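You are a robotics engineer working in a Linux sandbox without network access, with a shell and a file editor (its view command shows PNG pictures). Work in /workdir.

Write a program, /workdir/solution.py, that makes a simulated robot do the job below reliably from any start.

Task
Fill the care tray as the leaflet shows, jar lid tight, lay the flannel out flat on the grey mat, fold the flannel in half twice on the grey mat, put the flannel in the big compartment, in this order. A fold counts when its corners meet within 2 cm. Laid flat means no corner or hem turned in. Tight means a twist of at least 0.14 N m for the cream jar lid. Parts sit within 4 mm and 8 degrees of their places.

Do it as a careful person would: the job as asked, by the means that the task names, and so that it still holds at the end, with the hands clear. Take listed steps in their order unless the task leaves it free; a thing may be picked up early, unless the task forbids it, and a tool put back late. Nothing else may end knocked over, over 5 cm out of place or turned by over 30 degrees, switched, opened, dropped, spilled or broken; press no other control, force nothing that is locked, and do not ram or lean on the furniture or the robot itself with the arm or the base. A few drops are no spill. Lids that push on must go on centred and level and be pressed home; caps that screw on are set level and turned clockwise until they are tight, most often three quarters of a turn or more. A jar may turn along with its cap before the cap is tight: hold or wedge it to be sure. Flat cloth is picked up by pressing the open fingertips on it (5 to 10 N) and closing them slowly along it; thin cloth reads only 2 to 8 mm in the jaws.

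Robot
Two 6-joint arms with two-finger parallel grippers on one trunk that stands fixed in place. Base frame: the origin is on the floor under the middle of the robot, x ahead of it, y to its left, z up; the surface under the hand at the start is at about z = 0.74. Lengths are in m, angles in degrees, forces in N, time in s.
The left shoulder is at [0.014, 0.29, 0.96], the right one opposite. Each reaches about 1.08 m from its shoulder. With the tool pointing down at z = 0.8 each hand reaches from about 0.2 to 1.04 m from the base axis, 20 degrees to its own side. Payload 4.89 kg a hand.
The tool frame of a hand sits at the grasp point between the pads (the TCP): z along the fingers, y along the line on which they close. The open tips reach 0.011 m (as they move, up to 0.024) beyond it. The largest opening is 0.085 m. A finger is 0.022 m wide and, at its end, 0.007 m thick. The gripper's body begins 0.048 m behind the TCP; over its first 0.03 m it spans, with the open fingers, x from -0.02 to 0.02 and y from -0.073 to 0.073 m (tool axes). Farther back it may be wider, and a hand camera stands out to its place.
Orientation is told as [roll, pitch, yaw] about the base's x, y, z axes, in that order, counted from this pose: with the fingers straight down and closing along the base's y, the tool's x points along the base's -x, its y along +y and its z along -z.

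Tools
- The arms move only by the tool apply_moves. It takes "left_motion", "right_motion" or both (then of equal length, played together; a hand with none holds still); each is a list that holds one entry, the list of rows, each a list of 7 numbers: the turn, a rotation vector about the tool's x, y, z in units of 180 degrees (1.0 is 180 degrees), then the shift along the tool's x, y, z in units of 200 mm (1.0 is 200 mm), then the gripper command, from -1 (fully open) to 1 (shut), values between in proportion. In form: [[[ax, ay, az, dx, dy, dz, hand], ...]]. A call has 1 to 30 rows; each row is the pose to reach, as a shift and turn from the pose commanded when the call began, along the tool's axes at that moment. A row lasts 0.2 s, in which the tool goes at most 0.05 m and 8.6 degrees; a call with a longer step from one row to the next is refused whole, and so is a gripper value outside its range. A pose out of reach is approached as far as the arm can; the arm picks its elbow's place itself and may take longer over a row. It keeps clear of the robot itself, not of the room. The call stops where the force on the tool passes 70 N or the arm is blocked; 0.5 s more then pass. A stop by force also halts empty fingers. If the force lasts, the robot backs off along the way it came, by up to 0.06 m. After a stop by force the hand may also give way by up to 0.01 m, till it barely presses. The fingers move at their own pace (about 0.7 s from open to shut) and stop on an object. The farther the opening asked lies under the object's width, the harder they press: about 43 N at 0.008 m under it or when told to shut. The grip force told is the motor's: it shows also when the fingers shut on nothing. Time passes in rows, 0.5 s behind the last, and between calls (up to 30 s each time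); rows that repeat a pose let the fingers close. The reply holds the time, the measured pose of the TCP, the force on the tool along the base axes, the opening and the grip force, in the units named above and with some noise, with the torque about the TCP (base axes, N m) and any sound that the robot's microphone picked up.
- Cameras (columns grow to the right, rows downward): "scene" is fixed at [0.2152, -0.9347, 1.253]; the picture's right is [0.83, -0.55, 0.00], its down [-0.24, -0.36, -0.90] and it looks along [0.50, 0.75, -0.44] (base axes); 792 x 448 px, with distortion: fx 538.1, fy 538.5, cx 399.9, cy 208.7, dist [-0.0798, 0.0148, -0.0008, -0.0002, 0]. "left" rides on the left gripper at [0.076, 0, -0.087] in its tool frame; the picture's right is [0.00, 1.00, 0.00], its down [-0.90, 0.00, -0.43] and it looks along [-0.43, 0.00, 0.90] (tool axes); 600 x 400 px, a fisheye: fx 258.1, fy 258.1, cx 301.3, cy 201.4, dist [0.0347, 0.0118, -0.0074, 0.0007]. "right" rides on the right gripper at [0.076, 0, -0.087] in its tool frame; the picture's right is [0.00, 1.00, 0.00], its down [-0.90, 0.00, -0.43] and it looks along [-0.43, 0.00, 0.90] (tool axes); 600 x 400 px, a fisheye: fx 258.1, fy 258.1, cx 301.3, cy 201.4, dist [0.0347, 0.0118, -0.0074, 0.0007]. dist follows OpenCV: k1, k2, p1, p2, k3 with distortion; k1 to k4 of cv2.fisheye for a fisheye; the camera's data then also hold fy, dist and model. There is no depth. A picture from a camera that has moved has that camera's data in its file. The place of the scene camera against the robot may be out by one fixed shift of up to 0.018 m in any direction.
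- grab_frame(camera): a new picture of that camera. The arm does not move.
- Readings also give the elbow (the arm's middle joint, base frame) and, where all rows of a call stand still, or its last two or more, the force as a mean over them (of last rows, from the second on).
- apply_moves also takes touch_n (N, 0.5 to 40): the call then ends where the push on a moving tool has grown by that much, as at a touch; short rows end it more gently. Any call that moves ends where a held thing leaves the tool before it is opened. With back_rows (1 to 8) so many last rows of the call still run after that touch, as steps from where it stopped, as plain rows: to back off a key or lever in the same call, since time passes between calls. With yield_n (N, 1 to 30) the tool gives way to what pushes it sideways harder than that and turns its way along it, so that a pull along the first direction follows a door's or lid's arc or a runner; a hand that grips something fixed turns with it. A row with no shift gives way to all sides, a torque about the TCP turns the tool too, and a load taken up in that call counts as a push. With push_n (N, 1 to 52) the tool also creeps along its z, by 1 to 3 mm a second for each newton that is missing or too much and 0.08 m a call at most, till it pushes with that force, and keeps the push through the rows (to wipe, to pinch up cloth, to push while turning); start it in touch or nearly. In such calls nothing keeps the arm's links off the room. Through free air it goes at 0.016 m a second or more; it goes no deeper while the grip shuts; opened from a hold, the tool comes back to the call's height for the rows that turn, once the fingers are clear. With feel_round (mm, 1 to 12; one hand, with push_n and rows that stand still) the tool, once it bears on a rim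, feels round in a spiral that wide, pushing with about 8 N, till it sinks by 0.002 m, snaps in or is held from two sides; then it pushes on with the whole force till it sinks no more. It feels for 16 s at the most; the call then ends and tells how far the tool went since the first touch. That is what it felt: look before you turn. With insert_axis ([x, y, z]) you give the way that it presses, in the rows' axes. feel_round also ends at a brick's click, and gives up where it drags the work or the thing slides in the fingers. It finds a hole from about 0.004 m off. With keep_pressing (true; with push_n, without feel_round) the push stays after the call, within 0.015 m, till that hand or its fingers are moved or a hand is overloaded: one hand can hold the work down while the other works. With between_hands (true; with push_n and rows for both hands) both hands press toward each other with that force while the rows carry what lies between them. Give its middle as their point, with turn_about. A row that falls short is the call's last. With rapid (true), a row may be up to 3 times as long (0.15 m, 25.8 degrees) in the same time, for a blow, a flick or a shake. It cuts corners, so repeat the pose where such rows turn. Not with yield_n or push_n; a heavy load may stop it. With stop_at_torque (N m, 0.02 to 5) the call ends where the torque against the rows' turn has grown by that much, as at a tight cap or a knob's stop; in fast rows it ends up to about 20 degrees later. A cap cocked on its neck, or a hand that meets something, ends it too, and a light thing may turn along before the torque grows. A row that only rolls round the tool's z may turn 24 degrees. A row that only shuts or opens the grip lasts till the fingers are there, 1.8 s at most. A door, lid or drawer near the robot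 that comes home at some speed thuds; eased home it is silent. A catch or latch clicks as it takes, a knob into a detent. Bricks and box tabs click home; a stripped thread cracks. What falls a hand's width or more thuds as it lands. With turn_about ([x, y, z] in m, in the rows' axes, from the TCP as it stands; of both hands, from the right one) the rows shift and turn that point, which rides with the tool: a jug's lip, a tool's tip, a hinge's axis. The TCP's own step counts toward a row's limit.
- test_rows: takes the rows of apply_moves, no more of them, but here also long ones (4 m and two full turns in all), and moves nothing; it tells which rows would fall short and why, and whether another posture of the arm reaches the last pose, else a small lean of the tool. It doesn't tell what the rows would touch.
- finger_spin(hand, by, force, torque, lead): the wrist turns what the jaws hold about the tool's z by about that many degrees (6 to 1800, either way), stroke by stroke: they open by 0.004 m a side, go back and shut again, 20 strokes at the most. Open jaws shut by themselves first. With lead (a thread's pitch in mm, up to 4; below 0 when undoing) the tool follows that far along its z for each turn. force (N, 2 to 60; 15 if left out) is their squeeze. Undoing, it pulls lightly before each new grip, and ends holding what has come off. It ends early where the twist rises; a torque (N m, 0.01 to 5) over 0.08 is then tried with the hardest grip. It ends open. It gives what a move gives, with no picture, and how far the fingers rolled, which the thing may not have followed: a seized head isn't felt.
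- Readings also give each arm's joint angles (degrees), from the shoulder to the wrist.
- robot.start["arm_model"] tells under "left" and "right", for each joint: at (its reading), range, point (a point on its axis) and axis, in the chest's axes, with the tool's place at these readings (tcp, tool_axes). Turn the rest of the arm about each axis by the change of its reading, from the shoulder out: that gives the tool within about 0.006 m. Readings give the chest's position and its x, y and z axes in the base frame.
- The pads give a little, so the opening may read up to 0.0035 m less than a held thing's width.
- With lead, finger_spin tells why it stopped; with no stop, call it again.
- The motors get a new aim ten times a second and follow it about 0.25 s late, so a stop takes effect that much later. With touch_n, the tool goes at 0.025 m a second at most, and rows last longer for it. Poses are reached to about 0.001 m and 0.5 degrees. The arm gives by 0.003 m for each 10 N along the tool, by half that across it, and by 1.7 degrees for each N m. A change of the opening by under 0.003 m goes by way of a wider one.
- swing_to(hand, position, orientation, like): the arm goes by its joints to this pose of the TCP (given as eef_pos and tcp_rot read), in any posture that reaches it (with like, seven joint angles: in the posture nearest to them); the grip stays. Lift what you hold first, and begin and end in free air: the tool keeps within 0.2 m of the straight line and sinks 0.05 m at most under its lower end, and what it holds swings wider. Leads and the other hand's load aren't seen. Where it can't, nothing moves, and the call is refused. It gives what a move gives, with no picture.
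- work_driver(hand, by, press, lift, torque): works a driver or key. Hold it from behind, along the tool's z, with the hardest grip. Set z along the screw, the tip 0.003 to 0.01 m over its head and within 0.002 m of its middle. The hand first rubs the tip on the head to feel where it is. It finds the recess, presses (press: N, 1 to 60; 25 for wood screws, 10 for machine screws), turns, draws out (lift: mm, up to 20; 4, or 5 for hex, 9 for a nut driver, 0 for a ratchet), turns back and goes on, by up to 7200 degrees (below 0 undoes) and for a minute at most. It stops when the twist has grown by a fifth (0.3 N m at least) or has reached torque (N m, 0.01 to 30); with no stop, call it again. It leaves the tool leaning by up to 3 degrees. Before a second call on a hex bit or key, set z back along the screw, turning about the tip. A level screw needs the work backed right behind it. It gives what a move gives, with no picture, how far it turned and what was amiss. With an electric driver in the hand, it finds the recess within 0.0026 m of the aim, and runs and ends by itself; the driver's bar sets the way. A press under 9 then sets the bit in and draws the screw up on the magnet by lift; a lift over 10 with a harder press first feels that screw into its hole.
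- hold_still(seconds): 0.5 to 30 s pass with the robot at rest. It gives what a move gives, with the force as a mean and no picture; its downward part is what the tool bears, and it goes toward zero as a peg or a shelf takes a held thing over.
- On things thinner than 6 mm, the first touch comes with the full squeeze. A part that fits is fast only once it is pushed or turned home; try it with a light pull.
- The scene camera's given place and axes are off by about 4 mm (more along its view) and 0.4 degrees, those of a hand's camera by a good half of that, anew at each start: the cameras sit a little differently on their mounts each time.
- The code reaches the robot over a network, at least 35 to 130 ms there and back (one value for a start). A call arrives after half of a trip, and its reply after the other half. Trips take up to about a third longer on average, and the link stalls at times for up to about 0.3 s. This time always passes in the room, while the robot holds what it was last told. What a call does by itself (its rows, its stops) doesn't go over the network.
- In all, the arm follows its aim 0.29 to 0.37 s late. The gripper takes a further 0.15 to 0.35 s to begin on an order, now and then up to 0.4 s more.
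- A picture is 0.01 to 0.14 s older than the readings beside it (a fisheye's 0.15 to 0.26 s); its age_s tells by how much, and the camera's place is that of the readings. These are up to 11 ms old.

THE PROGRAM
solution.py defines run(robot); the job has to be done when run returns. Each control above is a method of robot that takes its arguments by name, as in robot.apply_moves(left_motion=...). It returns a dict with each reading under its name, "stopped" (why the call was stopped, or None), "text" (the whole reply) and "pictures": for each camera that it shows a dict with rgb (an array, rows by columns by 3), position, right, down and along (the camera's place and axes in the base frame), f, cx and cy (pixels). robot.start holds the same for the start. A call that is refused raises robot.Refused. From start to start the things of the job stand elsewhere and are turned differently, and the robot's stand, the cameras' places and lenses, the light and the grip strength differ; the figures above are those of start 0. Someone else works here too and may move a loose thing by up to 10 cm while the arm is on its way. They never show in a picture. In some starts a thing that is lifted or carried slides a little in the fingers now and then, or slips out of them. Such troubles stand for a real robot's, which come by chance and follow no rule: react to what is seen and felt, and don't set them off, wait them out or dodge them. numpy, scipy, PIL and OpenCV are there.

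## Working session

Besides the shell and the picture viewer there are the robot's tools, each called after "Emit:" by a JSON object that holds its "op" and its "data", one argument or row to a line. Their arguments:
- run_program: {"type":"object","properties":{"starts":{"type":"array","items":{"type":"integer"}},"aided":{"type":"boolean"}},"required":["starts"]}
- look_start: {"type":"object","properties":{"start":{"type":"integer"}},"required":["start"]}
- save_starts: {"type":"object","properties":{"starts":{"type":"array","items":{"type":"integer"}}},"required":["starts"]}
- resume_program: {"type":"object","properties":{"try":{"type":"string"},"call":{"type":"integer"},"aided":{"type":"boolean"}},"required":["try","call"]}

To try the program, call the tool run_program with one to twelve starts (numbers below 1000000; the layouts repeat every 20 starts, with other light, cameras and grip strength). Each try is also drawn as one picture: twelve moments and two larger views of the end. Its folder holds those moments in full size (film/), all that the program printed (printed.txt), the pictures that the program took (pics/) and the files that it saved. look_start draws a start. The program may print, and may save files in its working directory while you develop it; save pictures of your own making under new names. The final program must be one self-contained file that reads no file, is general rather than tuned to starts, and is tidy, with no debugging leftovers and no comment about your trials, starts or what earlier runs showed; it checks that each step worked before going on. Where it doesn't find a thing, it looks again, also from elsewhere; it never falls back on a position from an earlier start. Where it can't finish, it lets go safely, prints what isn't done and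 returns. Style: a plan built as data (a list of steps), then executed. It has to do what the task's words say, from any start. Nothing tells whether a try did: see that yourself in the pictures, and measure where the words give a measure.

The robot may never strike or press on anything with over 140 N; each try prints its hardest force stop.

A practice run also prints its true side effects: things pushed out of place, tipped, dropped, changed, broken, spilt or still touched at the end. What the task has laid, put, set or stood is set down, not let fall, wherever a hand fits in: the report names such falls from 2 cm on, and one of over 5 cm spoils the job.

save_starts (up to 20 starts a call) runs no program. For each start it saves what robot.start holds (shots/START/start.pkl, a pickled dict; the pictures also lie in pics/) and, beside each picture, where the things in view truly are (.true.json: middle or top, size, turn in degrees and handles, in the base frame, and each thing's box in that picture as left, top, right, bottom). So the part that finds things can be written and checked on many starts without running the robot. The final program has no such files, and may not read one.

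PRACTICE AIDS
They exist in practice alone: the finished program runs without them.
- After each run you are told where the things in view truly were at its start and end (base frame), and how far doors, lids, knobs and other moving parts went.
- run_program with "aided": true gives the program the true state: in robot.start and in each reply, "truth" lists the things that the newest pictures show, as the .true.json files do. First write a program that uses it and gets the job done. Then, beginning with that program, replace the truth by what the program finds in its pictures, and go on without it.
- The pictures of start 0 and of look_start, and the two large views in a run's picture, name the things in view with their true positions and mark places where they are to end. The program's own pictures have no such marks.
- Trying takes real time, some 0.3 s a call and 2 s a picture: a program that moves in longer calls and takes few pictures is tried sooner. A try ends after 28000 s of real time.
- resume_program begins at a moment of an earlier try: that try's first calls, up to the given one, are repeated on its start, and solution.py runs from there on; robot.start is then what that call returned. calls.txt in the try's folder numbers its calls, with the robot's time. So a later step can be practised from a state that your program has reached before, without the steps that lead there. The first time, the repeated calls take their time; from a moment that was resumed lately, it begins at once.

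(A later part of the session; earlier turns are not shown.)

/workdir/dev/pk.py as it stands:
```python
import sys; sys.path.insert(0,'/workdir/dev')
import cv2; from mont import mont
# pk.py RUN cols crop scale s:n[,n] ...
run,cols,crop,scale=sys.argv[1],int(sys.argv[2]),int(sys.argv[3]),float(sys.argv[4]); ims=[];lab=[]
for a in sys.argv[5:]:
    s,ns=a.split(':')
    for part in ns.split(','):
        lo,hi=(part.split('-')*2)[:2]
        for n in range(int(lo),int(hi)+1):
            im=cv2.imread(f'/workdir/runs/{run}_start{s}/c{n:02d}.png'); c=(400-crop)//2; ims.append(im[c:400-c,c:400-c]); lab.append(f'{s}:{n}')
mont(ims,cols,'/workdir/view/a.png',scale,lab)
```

```bash
cd /workdir; sed -n 420,680p src/e_cloth.py; cat src/f_plan.py
```

```text
              line.at(end - 0.05 * way, 0.03), line.at(end, 0.004))
    places = [job.arms.pose(hand).xy for hand in HANDS]
    if neat:
        unpinch(job, nips, neat)
    else:
        let_go(job, HANDS)
    return places


def within_grasp(job, hand, xy):
    """Whether a hand gets down there, clear of the tray and of the leaflet behind the mat."""
    return (job.room_beside_tray(xy) > 0.035 and xy[0] < job.mat.p[0] + MAT_SIZE[0] / 2 + 0.005
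            and np.linalg.norm(xy - job.arms.shoulder[hand][:2]) < 0.97)


def best_pair(job, cloth, shunned, held):
    """The two tips that are most likely the ends of one hem, and how far they are from looking so."""
    best = (np.inf, None)
    for a in cloth.tips:
        for b in cloth.tips:
            length = np.linalg.norm(a.xy - b.xy)
            along = unit(a.xy - b.xy)
            if not (0.78 * CLOTH < length < 1.25 * CLOTH and along[1] > 0.6
                    and within_grasp(job, "left", a.xy) and within_grasp(job, "right", b.xy)):
                continue
            side = (cloth.points - a.xy) @ across(along)
            beyond = min((side > 0.005).mean(), (side < -0.005).mean())
            cost = abs(length - CLOTH) / 0.02 + beyond / 0.04 + max(0, abs(along[0]) - 0.5)
            cost += sum(max(0, abs(tip.angle - 90) - 8) / 25 + min(tip.rough, 30) / 25 + 2 * shunned(tip) for tip in (a, b))
            cost += 3 * (bool(held) and np.linalg.norm(np.subtract(held, (a.xy, b.xy)), axis=1).max() < 0.065)
            if cost < best[0]:
                best = (cost, (a, b))
    return best


def best_tip(job, cloth, shunned, angle):
    """The tip within grasp that is nearest to that angle; where there is none, a spot that is clear of the tray's walls."""
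    tips = [tip for tip in cloth.tips if within_grasp(job, hand_for(job, tip.xy), tip.xy)]
    if tips:
        return min(tips, key=lambda tip: abs(tip.angle - angle) + 40 * shunned(tip) + 40 * (tip.xy[1] > job.mat.p[1] + 0.15))
    depth = cv2.distanceTransform(cloth.mask, cv2.DIST_L2, 3)[cloth.mask > 0] * cloth.chart.cell
    local = job.tray.inverse().carry(np.c_[cloth.points, np.zeros(len(depth))])[:, :2] - COMPARTMENT[:2]
    room = np.maximum(job.room_beside_tray(cloth.points), (COMPARTMENT_SIZE / 2 - np.abs(local)).min(1))
    return Tip(cloth.points[np.minimum(depth, room - 0.015).argmax()] - 0.016 * heading(0), 180, heading(0), 0)


def spread_out(job, cloth):
    """Whether the whole square shows, all of it on the mat."""
    box, size = cloth.box(job.mat.yaw)
    corners = job.mat.inverse().carry(np.c_[cloth.corners(box.yaw), np.zeros(4)])[:, :2]
    return cloth.share > 0.96 and size.min() > CLOTH - 0.014 and (np.abs(corners) < MAT_SIZE / 2 - 0.003).all()


def smooth_corners(job, cloth, lenient):
    """Irons the flannel square along its diagonals; tells whether it then lies flat."""
    before = np.inf
    for attempt in range(6):
        corners, flaws = cloth.flaws(job.mat.yaw)
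        square = corners + flaws
        diagonals = np.linalg.norm(square[2:] - square[:2], axis=1)
        short = diagonals.max() - diagonals
        shortest = cloth.side_lengths(job.mat.yaw).min()
        outward = np.array([unit(corner - cloth.middle) for corner in corners])
        flaws -= outward * np.minimum((flaws * outward).sum(1, keepdims=True), 0)
        sizes = np.linalg.norm(flaws, axis=1)
        blunt = cloth.blunt(job.mat.yaw)
        if sizes.max() > 0.03 or not spread_out(job, cloth):
            break
        poor = sizes > 0.013 if lenient else (sizes > 0.007) | blunt
        whole = cloth.share > 1.0 and shortest > CLOTH - 0.003
        if attempt and whole and not poor.any() and short.max() < 0.004 + 0.001 * attempt:
            return True
        amiss = sizes[poor].sum() + 0.01 * (blunt & poor).sum() + 2 * max(CLOTH - 0.003 - shortest, 0) + 0.004 * (not whole)
        if amiss > max(before - 0.004, 0):
            break
        ways = [unit(flaw + 0.006 * out) for flaw, out in zip(flaws, outward)]
        for k in np.argsort(short):
            ends = dict(zip(HANDS, (1, 3) if k else (2, 0)))
            if not attempt or not whole or poor[k::2].any() or short[k] > 0.004:
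                iron(job, {hand: (corners[end] - 0.02 * outward[end], ways[end]) for hand, end in ends.items()},
                     min(0.004 + short[k], 0.017))
        before = amiss or np.inf
        cloth = see_cloth(job, cloth.middle)
    return False


def unfold(job):
    """Opens folds that did not come out well, by the corners of the uppermost layer."""
    folds, job.folds = job.folds, 0
    cloth = see_cloth(job, job.cloth.middle, 0.3)
    tips = cloth.corner_tips(job.lengthwise)
    if folds == 1:
        spread(job, cloth, tips[1:3], True)
    else:
        drag_out(job, tips[2], 0.04)


def lay_flat(job):
    """Works the flannel out, round by round, until the whole square lies smooth on the mat."""
    middle = job.mat.xy + ((0, 0.26) if job.cloth is None else (-0.03, 0.03))
    missed, held, shares, neat_spreads = [], [], [], 0

    def shunned(tip):
        return sum(np.linalg.norm(tip.xy - xy) < 0.015 for xy in missed)

    if job.folds:
        unfold(job)
    for attempt in range(16):
        cloth = see_cloth(job, middle)
        middle, tips = job.mat.xy + (-0.03, 0.03), []
        try:
            if (neat_spreads or not attempt) and spread_out(job, cloth) and smooth_corners(job, cloth, attempt > 10):
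                return
            cloth = job.cloth
            shares = [*shares, cloth.share] if cloth.share < 0.8 else []
            stalled = len(shares) > 3 and max(shares[-3:]) < max(shares[:-3]) + 0.06
            cost, tips = best_pair(job, cloth, shunned, held)
            tucked = spread_out(job, cloth) and cloth.blunt(job.mat.yaw).any()
            if cloth.share > 0.9 and neat_spreads > (0 if tucked else 1):
                tips, neat_spreads = cloth.corner_tips(job.mat.yaw)[:2], 0
                held = spread(job, cloth, tips, False)
            elif cost > 9 or cloth.share < 0.3 or stalled:
                tips, neat_spreads = [best_tip(job, cloth, shunned, 90 * stalled)], 0
                shares, held = [] if stalled else shares, []
                drag_out(job, *tips, 0.036 if stalled else 0.016)
            else:
                neat = cloth.share > (0.55 if all(abs(tip.angle - 90) < 20 for tip in tips) else 0.8)
                neat_spreads = neat_spreads + 1 if neat else 0
                held = spread(job, cloth, tips, neat)
            missed = []
        except Trouble:
            missed += [tip.xy for tip in tips or []]
            put_cloth_down(job)
    raise Trouble("the flannel does not lie flat")


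# ---------------------------------------------------------------- folding the flannel

SPINE = 20                  # the bearing at which the first fold is laid: both arms can work on it there


def hang_in_half(job, line, turn, way, end, end_height, roll=0.0):
    """Lifts the cloth by a line, so that it hangs in half, and lays it down so; the leading half ends underneath.

    It comes down on a shallow slope, which drags the hems back instead of tucking them under.
    """
    folds, job.folds = job.folds, 0
    high, start = CLOTH / 2 + 0.017, end - 0.21 * way
    line.move(0.02, *(line.at(line.middle + share * (start - line.middle), high, line.turn + share * (turn - line.turn))
                      for share in np.linspace(0, 1, 8)))
    line.move(0.015, line.at(start + 0.005 * way, 0.126, turn, roll=roll), line.at(start + 0.09 * way, 0.08, turn, roll=roll),
              line.at(end - 0.04 * way, 0.027, turn, 20 * way), line.at(end, end_height, turn, 20 * way))
    let_go(job, HANDS, 0.015 * way)
    job.folds, job.lengthwise = folds + 1, SPINE
    return see_cloth(job, end - 0.06 * way, 0.28)


def fold_once(job):
    """Folds the square by the middles of its side hems."""
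    cloth = see_cloth(job, job.cloth.middle, 0.33)
    if not spread_out(job, cloth):
        raise Trouble("the flannel no longer lies flat on the mat")
    box, _ = cloth.box(job.mat.yaw)
    forward, left = box.R[:2, 0], box.R[:2, 1]
    corners, flaws = cloth.flaws(box.yaw)
    near_right, near_left, far_left, far_right = corners + flaws / 2
    nips = {}
    for hand, far, near in (("left", far_left, near_left), ("right", far_right, near_right)):
        inward = -SIDE[hand] * left
        nips[hand] = Nip(cloth.edge_at((far + near) / 2, inward) + 0.014 * inward, forward, 0.034)
    way = heading(SPINE - 90)
    cloth = hang_in_half(job, Line(job, nips), SPINE - 90, way, job.mat.xy + (-0.01, 0) + 0.062 * way, 0.007)
    excess = cloth.extent(SPINE) - (CLOTH, CLOTH / 2)
    if not 0.47 < cloth.share < 0.6:
        raise Trouble("the flannel did not fold in half")
    if not (cloth.share > 0.5 and (excess <= (0.016, 0.011)).all()):
        raise Untidy("the corners of the first fold may not meet")


def check_square(job, cloth):
    """A corner that misses the others makes the folded square longer over all, or one of its sides."""
    if not 0.23 < cloth.share < 0.31:
        raise Trouble("the flannel is not folded in four")
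    if not (cloth.extent(job.lengthwise).max() <= CLOTH / 2 + 0.016 and np.ptp(cloth.side_lengths(job.lengthwise)) <= 0.013):
        raise Untidy("the corners of the second fold may not meet")


def fold_again(job):
    """Folds the strip by its middle. At the open side the left hand slides the upper layer back to get at the lower one."""
    cloth = job.cloth
    box, _ = cloth.box(SPINE)
    along, left = box.R[:2, 0], box.R[:2, 1]
    middle = box.xy - 0.0025 * along
    hem = cloth.edge_at(middle, -left)
    nips = {"left": Nip(hem - 0.0155 * left, along, 0.034, tipping=28 * left, slide=0.012),
            "right": Nip(cloth.edge_at(middle, left) + 0.012 * left, along, 0.034, tipping=-15 * left)}
    line = Line(job, nips)
    line.move(0.02, line.at(line.middle, 0.045, line.turn))
    view = job.view("left")
    below = [[at(hem + a * along - b * left, MAT_TOP + 0.002) for a in np.linspace(-0.008, 0.008, 9)]
             for b in np.linspace(0.008, 0.03, 9)]
    if is_cloth(view.sample(view.project(below))).mean() > 0.15:
        line.move(0.01, line.at(line.middle, 0.008, line.turn))
        unpinch(job, nips)
        raise Trouble("the lower layer was not caught")
    check_square(job, hang_in_half(job, line, box.yaw, -along, job.mat.xy - 0.1 * along, 0.014, 3))


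def take_by_spine(job):
    """Pinches the last fold of the square so that the jaws hold the inner layers too; gives the way to the loose hems."""
    for reach, aside in ((0.035, 0.0), (0.041, 0.012), (0.03, -0.012), (0.046, 0.0), (0.035, 0.006)):
        cloth = see_cloth(job, job.cloth.middle, 0.28)
        box, _ = cloth.box(SPINE)
        inward = box.R[:2, 0]
        spine = cloth.edge_at(box.xy + aside * across(inward), inward)
        nips = {"right": Nip(spine + (reach - 0.005) / 2 * inward, inward, reach + 0.005, 0.58, -8 * inward, SPINE - 90)}
        job.park("left")
        pinch(job, nips)
        if 0.0028 < job.arms.width("right") < 0.0055:
            return inward
        unpinch(job, nips)
    raise Trouble("the layers of the folded flannel were not all caught")


def stow(job):
    """Carries the folded flannel by its spine and draws it over the tray's wall into the big compartment."""
    arms = job.arms
    job.park("left")
    find_tray_again(job)
    inward = take_by_spine(job)
    yaw = wrap(job.tray.yaw, 90)
    way, middle = heading(yaw - 90), job.tray.carry(COMPARTMENT)[:2]
    wall, rim = middle - way * TRAY_SIZE[0] / 2, job.tray.p[2] + RIM

    def past_wall(distance, height, lean=0):
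        return fingertips_at(arms, "right", at(wall + distance * way, rim + height), leant(lean * way) @ yawed(yaw) @ DOWN)

    job.folds = 0
    here = arms.pose("right")
    arms.go("right", upright(here.xy + 0.02 * inward, 0.84, here.yaw), upright(here.xy + 0.05 * inward, 0.92, here.yaw),
            past_wall(-0.05, 0.125), step=0.025)
    arms.go("right", past_wall(-0.04, 0.095), past_wall(0.0, 0.095), past_wall(0.04, 0.08, 7.5), past_wall(0.072, 0.044, 15),
            past_wall(0.108, 0.01, 15), past_wall(0.14, COMPARTMENT_FLOOR - RIM + 0.011, 15), step=0.012)
    if not holding_cloth(job, "right"):
        raise Trouble("the flannel slipped out of the fingers")
    let_go(job, ["right"])
    job.folds, job.lengthwise = 2, yaw + 90
    cloth = see_cloth(job, middle, 0.28)
    if (np.abs((cloth.outline - middle) @ job.tray.R[:2, :2]) > COMPARTMENT_SIZE / 2 + 0.003).any():
        raise Trouble("the flannel is not inside the big compartment")
    check_square(job, cloth)


# ---------------------------------------------------------------- the plan

PATIENCE = 1500             # so many seconds after the start, a step that has undone others is not taken up again
SETBACKS = (Trouble, ValueError, IndexError)        # the last two come of pictures that show too little


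@dataclass(frozen=True)
class Step:
    aim: str
    act: object
    things: tuple = ()      # what it is about; given to act and mend
    mend: tuple = ()        # done before it is tried again; the first of these frees the hands
    back: int = 0           # how many steps before it are undone when it fails
    tries: int = 3


def part_step(aim, act, part):
    return Step(aim, act, (part,), (free_fingers, stand_up), tries=8)


def cloth_step(aim, act, back):
    return Step(aim, act, mend=(put_cloth_down,), back=back, tries=12)


PLAN = [
    Step("find the grey mat", find_mat),
    Step("find the care tray", find_tray),
    Step("find the parts", note_places),
    *(part_step(f"put the {part.name} in its pocket", seat_part, part) for part in PARTS if part is not LID),
    part_step("screw the jar's lid tight", screw_lid, LID),
    Step("slide the care tray off the grey mat", clear_mat, mend=(release,)),
    cloth_step("lay the flannel out flat on the grey mat", lay_flat, back=0),
    cloth_step("fold the flannel in half", fold_once, back=1),
    cloth_step("fold the flannel in half again", fold_again, back=2),
    cloth_step("put the flannel in the big compartment", stow, back=3),
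]


def carry_out(job, plan):
    """Works through the plan; gives the steps that are left, and the doubts about those that are done."""
    failures, doubts = Counter(), {}
    index, upset = 0, False
    while index < len(plan):
        step = plan[index]
        try:
            for action in (*step.mend, step.act) if upset else (step.act,):
                action(job, *step.things)
        except SETBACKS as setback:
            print(f"Setback at '{step.aim}': {setback}")
            failures[step] += 1
            if failures[step] < step.tries and job.arms.readings["clock"] < PATIENCE:
                index, upset = index - step.back, True
                continue
            if not isinstance(setback, Untidy):
                break
            doubts[step] = setback
        index, upset = index + 1, False
    return plan[index:], doubts


def run(robot):
    job = Job(Arms(robot))
    left, doubts = carry_out(job, PLAN)
    with suppress(*SETBACKS):
        if left and left[0].mend:
            left[0].mend[0](job, *left[0].things)
    with suppress(*SETBACKS):
        job.park(*HANDS)
    for step, doubt in doubts.items():
        print(f"Not done neatly: {step.aim} ({doubt})")
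    for step in left:
        print(f"Not done: {step.aim}")
    if not left and not doubts:
        print("The tray is filled and the folded flannel lies in the big compartment.")
```

```bash
cd /workdir; cat src/a_base.py src/c_job.py
```

```text
"""Fill the shoe care tray as its leaflet shows, then flatten, fold and stow the flannel."""
from collections import Counter, namedtuple
from contextlib import suppress
from dataclasses import dataclass, field

import cv2
import numpy as np
from scipy.ndimage import gaussian_filter
from scipy.optimize import differential_evolution, least_squares, minimize
from scipy.spatial.transform import Rotation

TABLE = 0.74
HANDS = ("left", "right")
OTHER = {"left": "right", "right": "left"}
SIDE = {"left": 1.0, "right": -1.0}
UP = np.array([0.0, 0.0, 1.0])


class Trouble(Exception):
    """Something did not go as intended."""


class Blocked(Trouble):
    """A hand did not get to where it was sent."""


class Untidy(Trouble):
    """A step was carried out, but its result is not as neat as it should be."""


# ---------------------------------------------------------------- geometry

def between(values, low, high):
    return (values > low) & (values < high)


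def unit(v):
    return np.asarray(v, float) / max(np.linalg.norm(v), 1e-9)


def across(v):
    """The plane vector v, turned left by a right angle."""
    return np.array([-v[1], v[0]])


def heading(degrees):
    return np.array([np.cos(np.radians(degrees)), np.sin(np.radians(degrees))])


def bearing(v):
    return float(np.degrees(np.arctan2(v[1], v[0])))


def wrap(degrees, period=360.0):
    return (degrees + period / 2) % period - period / 2


def at(xy, z):
    return np.array([xy[0], xy[1], z], float)


def turned(rotvec):
    return Rotation.from_rotvec(rotvec).as_matrix()


def yawed(degrees):
    return turned(UP * np.radians(degrees))


def angle_between(a, b):
    return float(np.degrees(Rotation.from_matrix(a.T @ b).magnitude()))


class Pose(namedtuple("Pose", "p R")):
    """A place and three axes."""

    def __matmul__(self, other):
        return Pose(self.p + self.R @ other.p, self.R @ other.R)

    def inverse(self):
        return Pose(-self.R.T @ self.p, self.R.T)

    def carry(self, points):
        return np.asarray(points, float) @ self.R.T + self.p

    def shifted(self, by):
        return Pose(self.p + by, self.R)

    def nudged(self, six):
        """Shifted by six[:3] and turned by six[3:], both in its own axes."""
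        return self @ Pose(np.asarray(six[:3], float), turned(six[3:]))

    def toward(self, other, share):
        """Part of the way to the other pose; the yaw never passes 180 degrees, where the wrist ends."""
        spin = other.yaw - self.yaw
        tilt = Rotation.from_matrix(self.R.T @ yawed(-spin) @ other.R).as_rotvec()
        return Pose(self.p + share * (other.p - self.p), yawed(share * spin) @ self.R @ turned(share * tilt))

    def turn_to(self, other):
        """How many degrees of turning that way takes."""
        return 4 * max(angle_between(self.toward(other, k / 4).R, self.toward(other, (k + 1) / 4).R) for k in range(4))

    @property
    def xy(self):
        return self.p[:2]

    @property
    def yaw(self):
        """The turn about the vertical, read off the y axis so that it also suits a tool."""
        return wrap(bearing(self.R[:2, 1]) - 90)


# ---------------------------------------------------------------- the arms

DOWN = np.diag([-1.0, 1.0, -1.0])
OPEN, SHUT = 0.085, 0.0
TIP = 0.023                 # from the grasp point to the tips of nearly shut fingers
ARM_FOLDED, ARM_STRETCHED = 0.165, 0.810
WRIST_LINK, WRIST_OFFSET, WRIST_HEIGHT = 0.1, 0.134, 0.242


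def upright(xy, z, yaw=0.0):
    """The tool pose with the fingers straight down."""
    return Pose(at(xy, z), yawed(yaw) @ DOWN)


class Arms:
    """Moves the hands through poses given in the base frame and keeps the newest readings."""

    def __init__(self, robot):
        self.robot = robot
        self.readings = dict(robot.start)
        self.opening = {hand: OPEN for hand in HANDS}
        chest = np.array(robot.start["chest position"])
        self.shoulder = {hand: chest + robot.start["arm_model"][hand]["point"][0] for hand in HANDS}

    def call(self, control, **arguments):
        try:
            reply = getattr(self.robot, control)(**arguments)
        except self.robot.Refused as refusal:
            raise Blocked(f"{control} was refused: {refusal}") from refusal
        self.readings.update(reply)
        return reply

    def pose(self, hand):
        turn = Rotation.from_euler("xyz", self.readings[hand + "_tcp_rot"], degrees=True)
        return Pose(np.array(self.readings[hand + "_eef_pos"], float), turn.as_matrix() @ DOWN)

    def width(self, hand):
        return self.readings[hand + "_width"]

    def force(self, hand):
        return np.array(self.readings[hand + "_force"], float)

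    def stretch(self, hand, pose):
        """The distance from shoulder to wrist for a pose with the fingers more or less down."""
        wrist = pose.p - WRIST_HEIGHT * pose.R[:, 2] - self.shoulder[hand]
        out = np.sqrt(max(wrist[:2] @ wrist[:2] - WRIST_OFFSET ** 2, 0.0))
        lean = pose.R[:2, 2] @ unit(wrist[:2])
        return np.hypot(out - WRIST_LINK * np.sqrt(1 - lean ** 2), wrist[2] - WRIST_LINK * lean)

    def reaches(self, hand, pose):
        return ARM_FOLDED <= self.stretch(hand, pose) <= ARM_STRETCHED

    def leaning(self, hand, pose):
        """The pose, with the fingers leant outward or inward as far as it takes to reach it."""
        axis = at(across(unit(pose.xy - self.shoulder[hand][:2])), 0) * np.sign(0.5 - self.stretch(hand, pose))
        for degrees in range(0, 46):
            leant = Pose(pose.p, turned(axis * np.radians(degrees)) @ pose.R)
            if self.reaches(hand, leant):
                break
        return leant

    def rows(self, hand, origin, poses):
        """(pose, opening) pairs as the rows of a call that begins at origin."""
        rows = []
        for pose, opening in poses:
            step = origin.inverse() @ pose
            turn = Rotation.from_matrix(step.R).as_rotvec() / np.pi
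            rows.append([*map(float, turn), *map(float, step.p / 0.2), float(1 - 2 * opening / OPEN)])
        return {hand + "_motion": [rows]}

    def track(self, paths, step):
        """Paths of equal length, cut into rows. An entry is a pose or a new opening."""
        now = {hand: (self.pose(hand), self.opening[hand]) for hand in paths}
        track = {hand: [] for hand in paths}
        for entries in zip(*paths.values()):
            goal = {hand: (entry, now[hand][1]) if isinstance(entry, Pose) else (now[hand][0], entry)
                    for hand, entry in zip(paths, entries)}
            count = 1 + int(max(max(np.linalg.norm(goal[hand][0].p - now[hand][0].p) / step,
                                    now[hand][0].turn_to(goal[hand][0]) / 8.0) for hand in paths))
            for hand in paths:
                track[hand] += [(now[hand][0].toward(goal[hand][0], (k + 1) / count), goal[hand][1])
                                for k in range(count)]
            now = goal
        return track

    def move(self, step=0.045, **paths):
        """Free motion of one hand or both; raises Blocked unless they arrive."""
        track = self.track(paths, step)
        for first in range(0, len(next(iter(track.values()))), 30):
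            part = {hand: poses[first:first + 30] for hand, poses in track.items()}
            reply = self.play(part)
            for hand, poses in part.items():
                now, goal = self.pose(hand), poses[-1][0]
                if reply["stopped"] or np.linalg.norm(now.p - goal.p) > 0.012 or angle_between(now.R, goal.R) > 4:
                    raise Blocked(reply["stopped"] or f"the {hand} hand fell short")

    def play(self, track, **options):
        for hand, poses in track.items():
            options.update(self.rows(hand, self.pose(hand), poses))
            self.opening[hand] = poses[-1][1]
        return self.call("apply_moves", **options)

    def go(self, hand, *path, step=0.045):
        self.move(step, **{hand: path})

    def settle(self, hand, pose):
        """Goes to a pose and takes out what error is left."""
        for _ in range(3):
            self.go(hand, pose)
            now = self.pose(hand)
            if np.linalg.norm(now.p - pose.p) < 0.0005 and angle_between(now.R, pose.R) < 0.4:
                break

    def feel(self, hand, *path, step=0.004, **options):
        """One call that may end at a touch; tells why it stopped, if it did."""
        track = self.track({hand: path}, step)
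        return self.play({hand: track[hand][:30]}, **options)["stopped"]


# ---------------------------------------------------------------- the job's state

MAT_SIZE, MAT_TOP = np.array([0.33, 0.35]), TABLE + 0.002
TRAY_SIZE = np.array([0.192, 0.336])
CAMERA_OUT, CAMERA_BACK = 0.076, 0.087


@dataclass
class Job:
    """The arms, and what has been learnt about the bench so far."""
    arms: Arms
    mount_error: dict = field(default_factory=lambda: {hand: np.zeros(6) for hand in HANDS})
    mat: Pose = None
    tray: Pose = None
    survey: list = field(default_factory=list)
    places: dict = field(default_factory=dict)      # where the loose parts are thought to be
    looks: dict = field(default_factory=dict)       # a close view of each part, with its pose in that view
    seated: list = field(default_factory=list)
    gripping: bool = False                          # whether the right hand has been shut on a part
    cloth: object = None                            # the flannel as it was last seen
    folds: int = 0
    lengthwise: float = 0.0                         # the bearing of the first fold, toward the loose corners

    def view(self, hand):
        picture = self.arms.call("grab_frame", camera=hand)["pictures"][hand]
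        return View(picture, self.arms.pose(hand), self.arms.opening[hand], self.mount_error[hand])

    def viewpoint(self, hand, xy, height, yaw=0.0):
        """A tool pose whose camera is that high over the table and has the place in its clear field."""
        xy = xy + heading(yaw) * (CAMERA_OUT - 0.13 * height)
        return self.arms.leaning(hand, upright(xy, TABLE + height - CAMERA_BACK, yaw))

    def look(self, hand, xy, height, yaw=0.0):
        now = self.arms.pose(hand)
        lifted = self.arms.leaning(hand, Pose(at(now.xy, max(now.p[2], 0.87)), now.R))
        self.arms.go(hand, lifted, self.viewpoint(hand, xy, height, yaw), OPEN)
        return self.view(hand)

    def room_beside_tray(self, xy):
        local = (xy - self.tray.xy) @ yawed(self.tray.yaw)[:2, :2]
        return np.linalg.norm(np.maximum(np.abs(local) - TRAY_SIZE / 2, 0), axis=-1)

    def rest_pose(self, hand):
        y = 0.1 if self.mat is None else self.mat.p[1]
        return upright((0.48, y + SIDE[hand] * 0.48), 1.02)

    def park(self, *hands):
        """Lifts the hands and takes them to their own sides, out of each other's way."""
        paths = {}
        for hand in hands:
            now = self.arms.pose(hand)
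            lifted = self.arms.leaning(hand, upright(now.xy, max(now.p[2], 0.93), now.yaw))
            paths[hand] = [lifted, self.rest_pose(hand)]
        if any(np.linalg.norm(self.arms.pose(hand).p - path[-1].p) > 0.03 for hand, path in paths.items()):
            self.arms.move(**paths)


# ---------------------------------------------------------------- the mat

def spot_mat(views):
    chart = Chart(views, (0.3, -0.35), (1.1, 0.55), MAT_TOP, 0.005)
    light, red, blue = shades(chart.rgb)
    grey = (np.abs(red + 0.04) < 0.07) & (np.abs(blue + 0.05) < 0.08) & (light > 0.5) & (light < 1.15)
    a, b = MAT_SIZE / 2
    layers = [(grey, [(0, 0, a + 0.03, b + 0.03, -1.0), (0, 0, a, b, 1.0)]),
              (-1.0 * is_table(chart.rgb), [(0, 0, a, b, 1.0)])]
    score, xy, yaw = best_match(chart, layers, range(-15, 16, 3))
    return Pose(at(xy, MAT_TOP), yawed(yaw)) if score > 0.3 else None


def find_mat(job):
    """Finds the mat with the left camera, and with it that camera's error on its mount."""
    job.park("right")
    views = []
    for xy in ((0.68, 0.12), (0.75, 0.0), (0.6, 0.25)):
        views.append(job.look("left", np.array(xy), 0.42))
        mat = spot_mat(views)
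        if mat is not None:
            break
    else:
        raise Trouble("the grey mat is not to be seen")
    job.mat = mat
    job.park("right")
    for offset, height, yaw in (((0, 0.06), 0.32, 70), ((-0.06, 0.03), 0.27, 0), ((0, -0.03), 0.32, -70)):
        views.append(job.look("left", mat.xy + offset, height, yaw))
    fit = fit_outline(views, mat, rectangle(np.zeros(2), MAT_SIZE, 0, 0.008), greener_outside,
                      (0.02, 0.02, 0, 0, 0, 0.05), (0.015, 0.008, 0.004, 0.003), calibrate=True)
    if fit.support < 0.35:
        raise Trouble("the edges of the grey mat are unclear")
    job.mat, job.mount_error["left"] = fit.pose, fit.mount_error
```

```bash
cd /workdir; python3 dev/story2.py 056 2>&1 | cut -c1-700; cat dev/t11.py
```

```text
132 
   t178 .27D16 .37R .44R .95N i1.03 i1.03 [6:FLAT] [7:fold1 2 4] [8:fold2 15] w4.6 [9:stowed 16] U 
   t507 .25D40 .35R .89N+ i1.01 i1.01 1.00R+xslip .44R .70R+ .86N .96N i.99 i.99
133 
   t166 .26D16 .38R+ .57R .63N .65R .67N .50D36 .30D16 .30D16 .41R .68N i1.00 i1.00 i1.02 [14:FLAT] [15:fold1 7 10] [16:fold2 26] w8.3 w7.3 w6.9 w7.3 w7.6 !the layers of the folded flannel were not all caug 
   t864 .24D40
134 
   t282 .25D16 .34R .35R .82N i1.02 i1.02 1.02N i1.03 i1.03 i1.04 1.04R+ .88N i1.03 i1.03 [14:FLAT] [15:fold1 4 6] [16:fold2 27] U 
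   t785 .29D40 .36R .55Rxshort
135 
   t202 .28D16 .44R .97N .94N i1.00 i1.00 1.00R+ .89N i1.04 i1.04 i1.05 [11:FLAT] [12:fold1 3 6] [13:fold2 29] U 
   t633 .29D40 .35R .43R .53Rxslip .45R .81N
136 
   t243 .26D16 .34R .55R+ .86N i1.04 i1.04 [6:FLAT] [7:fold1 2 4] [8:fold2 37] U 
   t527 .29D40 .30R .42R .88N i1.01 i1.01 i1.04 [16:FLAT] [17:fold1 4 8] [18:fold2 18] w8.3 w6.6 w6.4 w5.9 w6.6 !the layers of the folded flannel were not all caug 
   t971
137 
   t291 .35D16 .45R+ .75N+ i.99 i.99 i.99 i.99 1.00R+ .84N i1.02 i1.02 i1.03 i1.03 [13:FLAT] [14:fold1 3 4] [15:fold2 13] w3.4 [16:stowed 25] U 
   t800 .25D40 .39R .88N
138 
   t202 .27D16 .34R .35R .56N i1.00 i1.00 1.00R+ .87N+ i1.03 i1.03 i1.05 i1.05 1.05R .94N i1.04 i1.04 i1.05 1.04R+ .87N i1.04 i1.04 i1.05 1.05R+
139 
   t91 .25D16 .27D16 .28D16 .35D16 .37R .58N .95N .95R .88N i1.02 i1.02 i1.02 i1.02 1.03R+ .88N i.99 i.99 i1.00 i1.00 i1.01 i1.01 [21:FLAT] [22:fold1 6 8] [23:fold2 28] U 
   t759 .29D40 .46R .72R
140 
   t178 .25D16 .45R .45R .43R .47D36 .55R .75N i.99 i.99 .49R .94N i1.04 i1.04 i1.05 [14:FLAT] [15:fold1 4 8] [16:fold2 16] w4.2 [17:stowed 18] DONE 0 t755
141 
   t145 .26D16 .44R .43R .53R .83N i1.02 i1.02 1.03R+ .88N .98N i1.00 i1.00 .94R .88N i1.02 i1.02 1.03R+ .88N i1.00 i1.00 i.99 i.99 i1.00 i1.00 .94N i1.00 i1.00
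142 
   t244 .24D16 .44R .45R .43R .40D36 .33R .65N .92N i.99 i.99 i1.02 i1.02 1.02R .92N i1.03 i1.03 [16:FLAT] [17:fold1 3 6] [18:fold2 25] U 
   t834 .29D40 .40Rxslip
143 
   t283 .26D16 .44R+ .94N .97N i.99 i.99 .94R 1.00N i.99 i.99 i1.02 [11:FLAT] [12:fold1 5 14] U 
   t664 .53N i1.02 i1.02 i1.02 i1.02 1.01N i1.04 i1.04 i1.03 [22:FLAT] [23:fold1 3 7] [24:fold2 15] w6.5 w8.8 w7.4 w3.9 !the flannel is not inside the big compartment 
   t1086
PATIENCE = 230
def drop(local, lean=0):
    def mishap(job, part):
        held = take(job, part, *sight(job, part))
        pose = job.tray @ Pose(at(local, JAR.height + 0.012 + 0.025 * (part is LID)), np.eye(3))
        tool = choose_release(job, part, held, pose)
        travel(job, job.arms.leaning('right', Pose(tool.p + 0.015 * UP * bool(lean), tool.R @ turned((0, np.radians(lean), 0)))), tool.p[2], step=0.03)
        job.arms.play({'right': [(job.arms.pose('right'), OPEN)] * 6})
    return mishap
def tip(turns):
    def mishap(job, part):
        pose, _ = sight(job, part)
        fetch(job, part, pose.shifted(UP * part.height / 2), turns)
    return mishap
CASES = [(BLACK_TIN, drop((0.055, -0.125))), (BROWN_TIN, drop((0.04, -0.03))), (LID, tip(1)), (BROWN_TIN, tip(2)),
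         (SUEDE, drop((0.0, -0.02), 15)), (BRUSH, drop((0.075, -0.05))), (BRUSH, drop((0.0, 0.085))), (JAR, drop(JAR.pocket)),
         (JAR, tip(1)), (JAR, drop((0.03, 0.075))), (LID, tip(2)), (LID, drop((0.04, 0.11)))]
class Stop(BaseException): pass
def run(robot):
    global PATIENCE
    instrument(); job = Job(Arms(Spy(robot))); part, mishap = CASES[start_number() % 12]
    def limit(job, *a):
        if job.arms.readings['clock'] > 880: raise Stop()
    wrapped('see_cloth', None, None); inner = see_cloth
    def limited(job, *a):
        r = inner(job, *a)
        if not job.folds: limit(job)
        return r
    globals()['see_cloth'] = limited
    steps = {s.things[0]: logged_step(s) for s in PLAN if s.things}
    log('CASE', part.name)
    carry_out(job, [logged_step(s) for s in PLAN[:3]] + [steps[JAR]] * (part is LID))
    first = [1]
    def act(job, part):
        if first and first.pop():
            mishap(job, part); raise Trouble('made on purpose')
        steps[part].act(job, part)
    PATIENCE = job.arms.readings['clock'] + 130
    left, _ = carry_out(job, [dataclasses.replace(steps[part], act=act)])
    with suppress(Trouble): release(job); job.look('right', job.tray.xy, 0.3)
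    log('END', 'FAILED' if left else 'ok', now(job), err(job, part, seat_of(job, part)))
    PATIENCE = 5000
    import io, contextlib
    with suppress(Stop), contextlib.redirect_stdout(io.StringIO()):
        carry_out(job, [logged_step(PLAN[-5])])
        while job.arms.readings['clock'] < 700:
            left, _ = carry_out(job, [logged_step(s) for s in PLAN[-4:]]); log('DONE', len(left), now(job))
```

```bash
cd /workdir; python3 dev/pk.py 056 5 190 1.55 132:8,9 133:16 134:16 135:13 136:8,18 137:15,16 139:23 140:16,17 142:18 143:24; grep -h "fold2\|stowed" runs/056_start13[3-7]/log.txt | cut -c1-420 | head -30
```

```text
LOC fold2 [[-2, -4, -6], [-11, -5, 3], [11, 8, -2], [2, 2, 6]] [138.0, 133.0]
SHOW 277 fold2 s0.27 o0.26 gap 26 FL [[0.618, 0.049, 0.743], [0.61, 0.045, 0.752], [0.626, 0.065, 0.747], [0.62, 0.056, 0.755]] open 0.26 top 0.767
LOC fold2 [[0, -4, -1], [8, -11, 3], [2, 6, 0], [-10, 9, 0]] [139.0, 136.0]
SHOW 285 fold2 s0.28 o0.27 gap 27 FL [[0.714, 0.211, 0.743], [0.725, 0.208, 0.747], [0.712, 0.221, 0.744], [0.7, 0.218, 0.744]] open 0.27 top 0.763
LOC fold2 [[16, -13, -1], [-7, 4, -1], [-5, 4, 2], [-4, 6, 0]] [144.0, 133.0]
SHOW 238 fold2 s0.28 o0.27 gap 29 FL [[0.695, 0.203, 0.743], [0.667, 0.211, 0.743], [0.669, 0.212, 0.746], [0.67, 0.214, 0.744]] open 0.27 top 0.763
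LOC fold2 [[-4, 5, 2], [-2, 7, 0], [18, -17, 0], [-13, 4, 0]] [143.0, 134.0]
SHOW 217 fold2 s0.28 o0.27 gap 37 FL [[0.624, 0.262, 0.745], [0.625, 0.264, 0.743], [0.652, 0.248, 0.743], [0.616, 0.258, 0.743]] open 0.27 top 0.767
LOC fold2 [[-1, -9, 2], [-4, 7, -6], [10, 5, 1], [-6, -3, 2]] [138.0, 134.0]
SHOW 327 fold2 s0.28 o0.28 gap 18 FL [[0.628, 0.256, 0.751], [0.619, 0.27, 0.743], [0.633, 0.273, 0.75], [0.621, 0.26, 0.751]] open 0.28 top 0.76
LOC fold2 [[3, -1, -1], [-7, 2, -1], [0, 3, 3], [5, -4, 0]] [137.0, 133.0]
SHOW 324 fold2 s0.27 o0.26 gap 13 FL [[0.679, 0.263, 0.743], [0.669, 0.262, 0.743], [0.675, 0.265, 0.747], [0.682, 0.261, 0.744]] open 0.26 top 0.762
LOC stowed [[6, 3, -1], [-5, 4, -1], [-11, 4, 4], [10, -11, 0]] [129.0, 133.0]
SHOW 341 stowed s0.24 o0.24 gap 25 FL [[0.642, -0.024, 0.747], [0.641, -0.034, 0.747], [0.64, -0.04, 0.752], [0.657, -0.021, 0.748]] open 0.24 top 0.795
```

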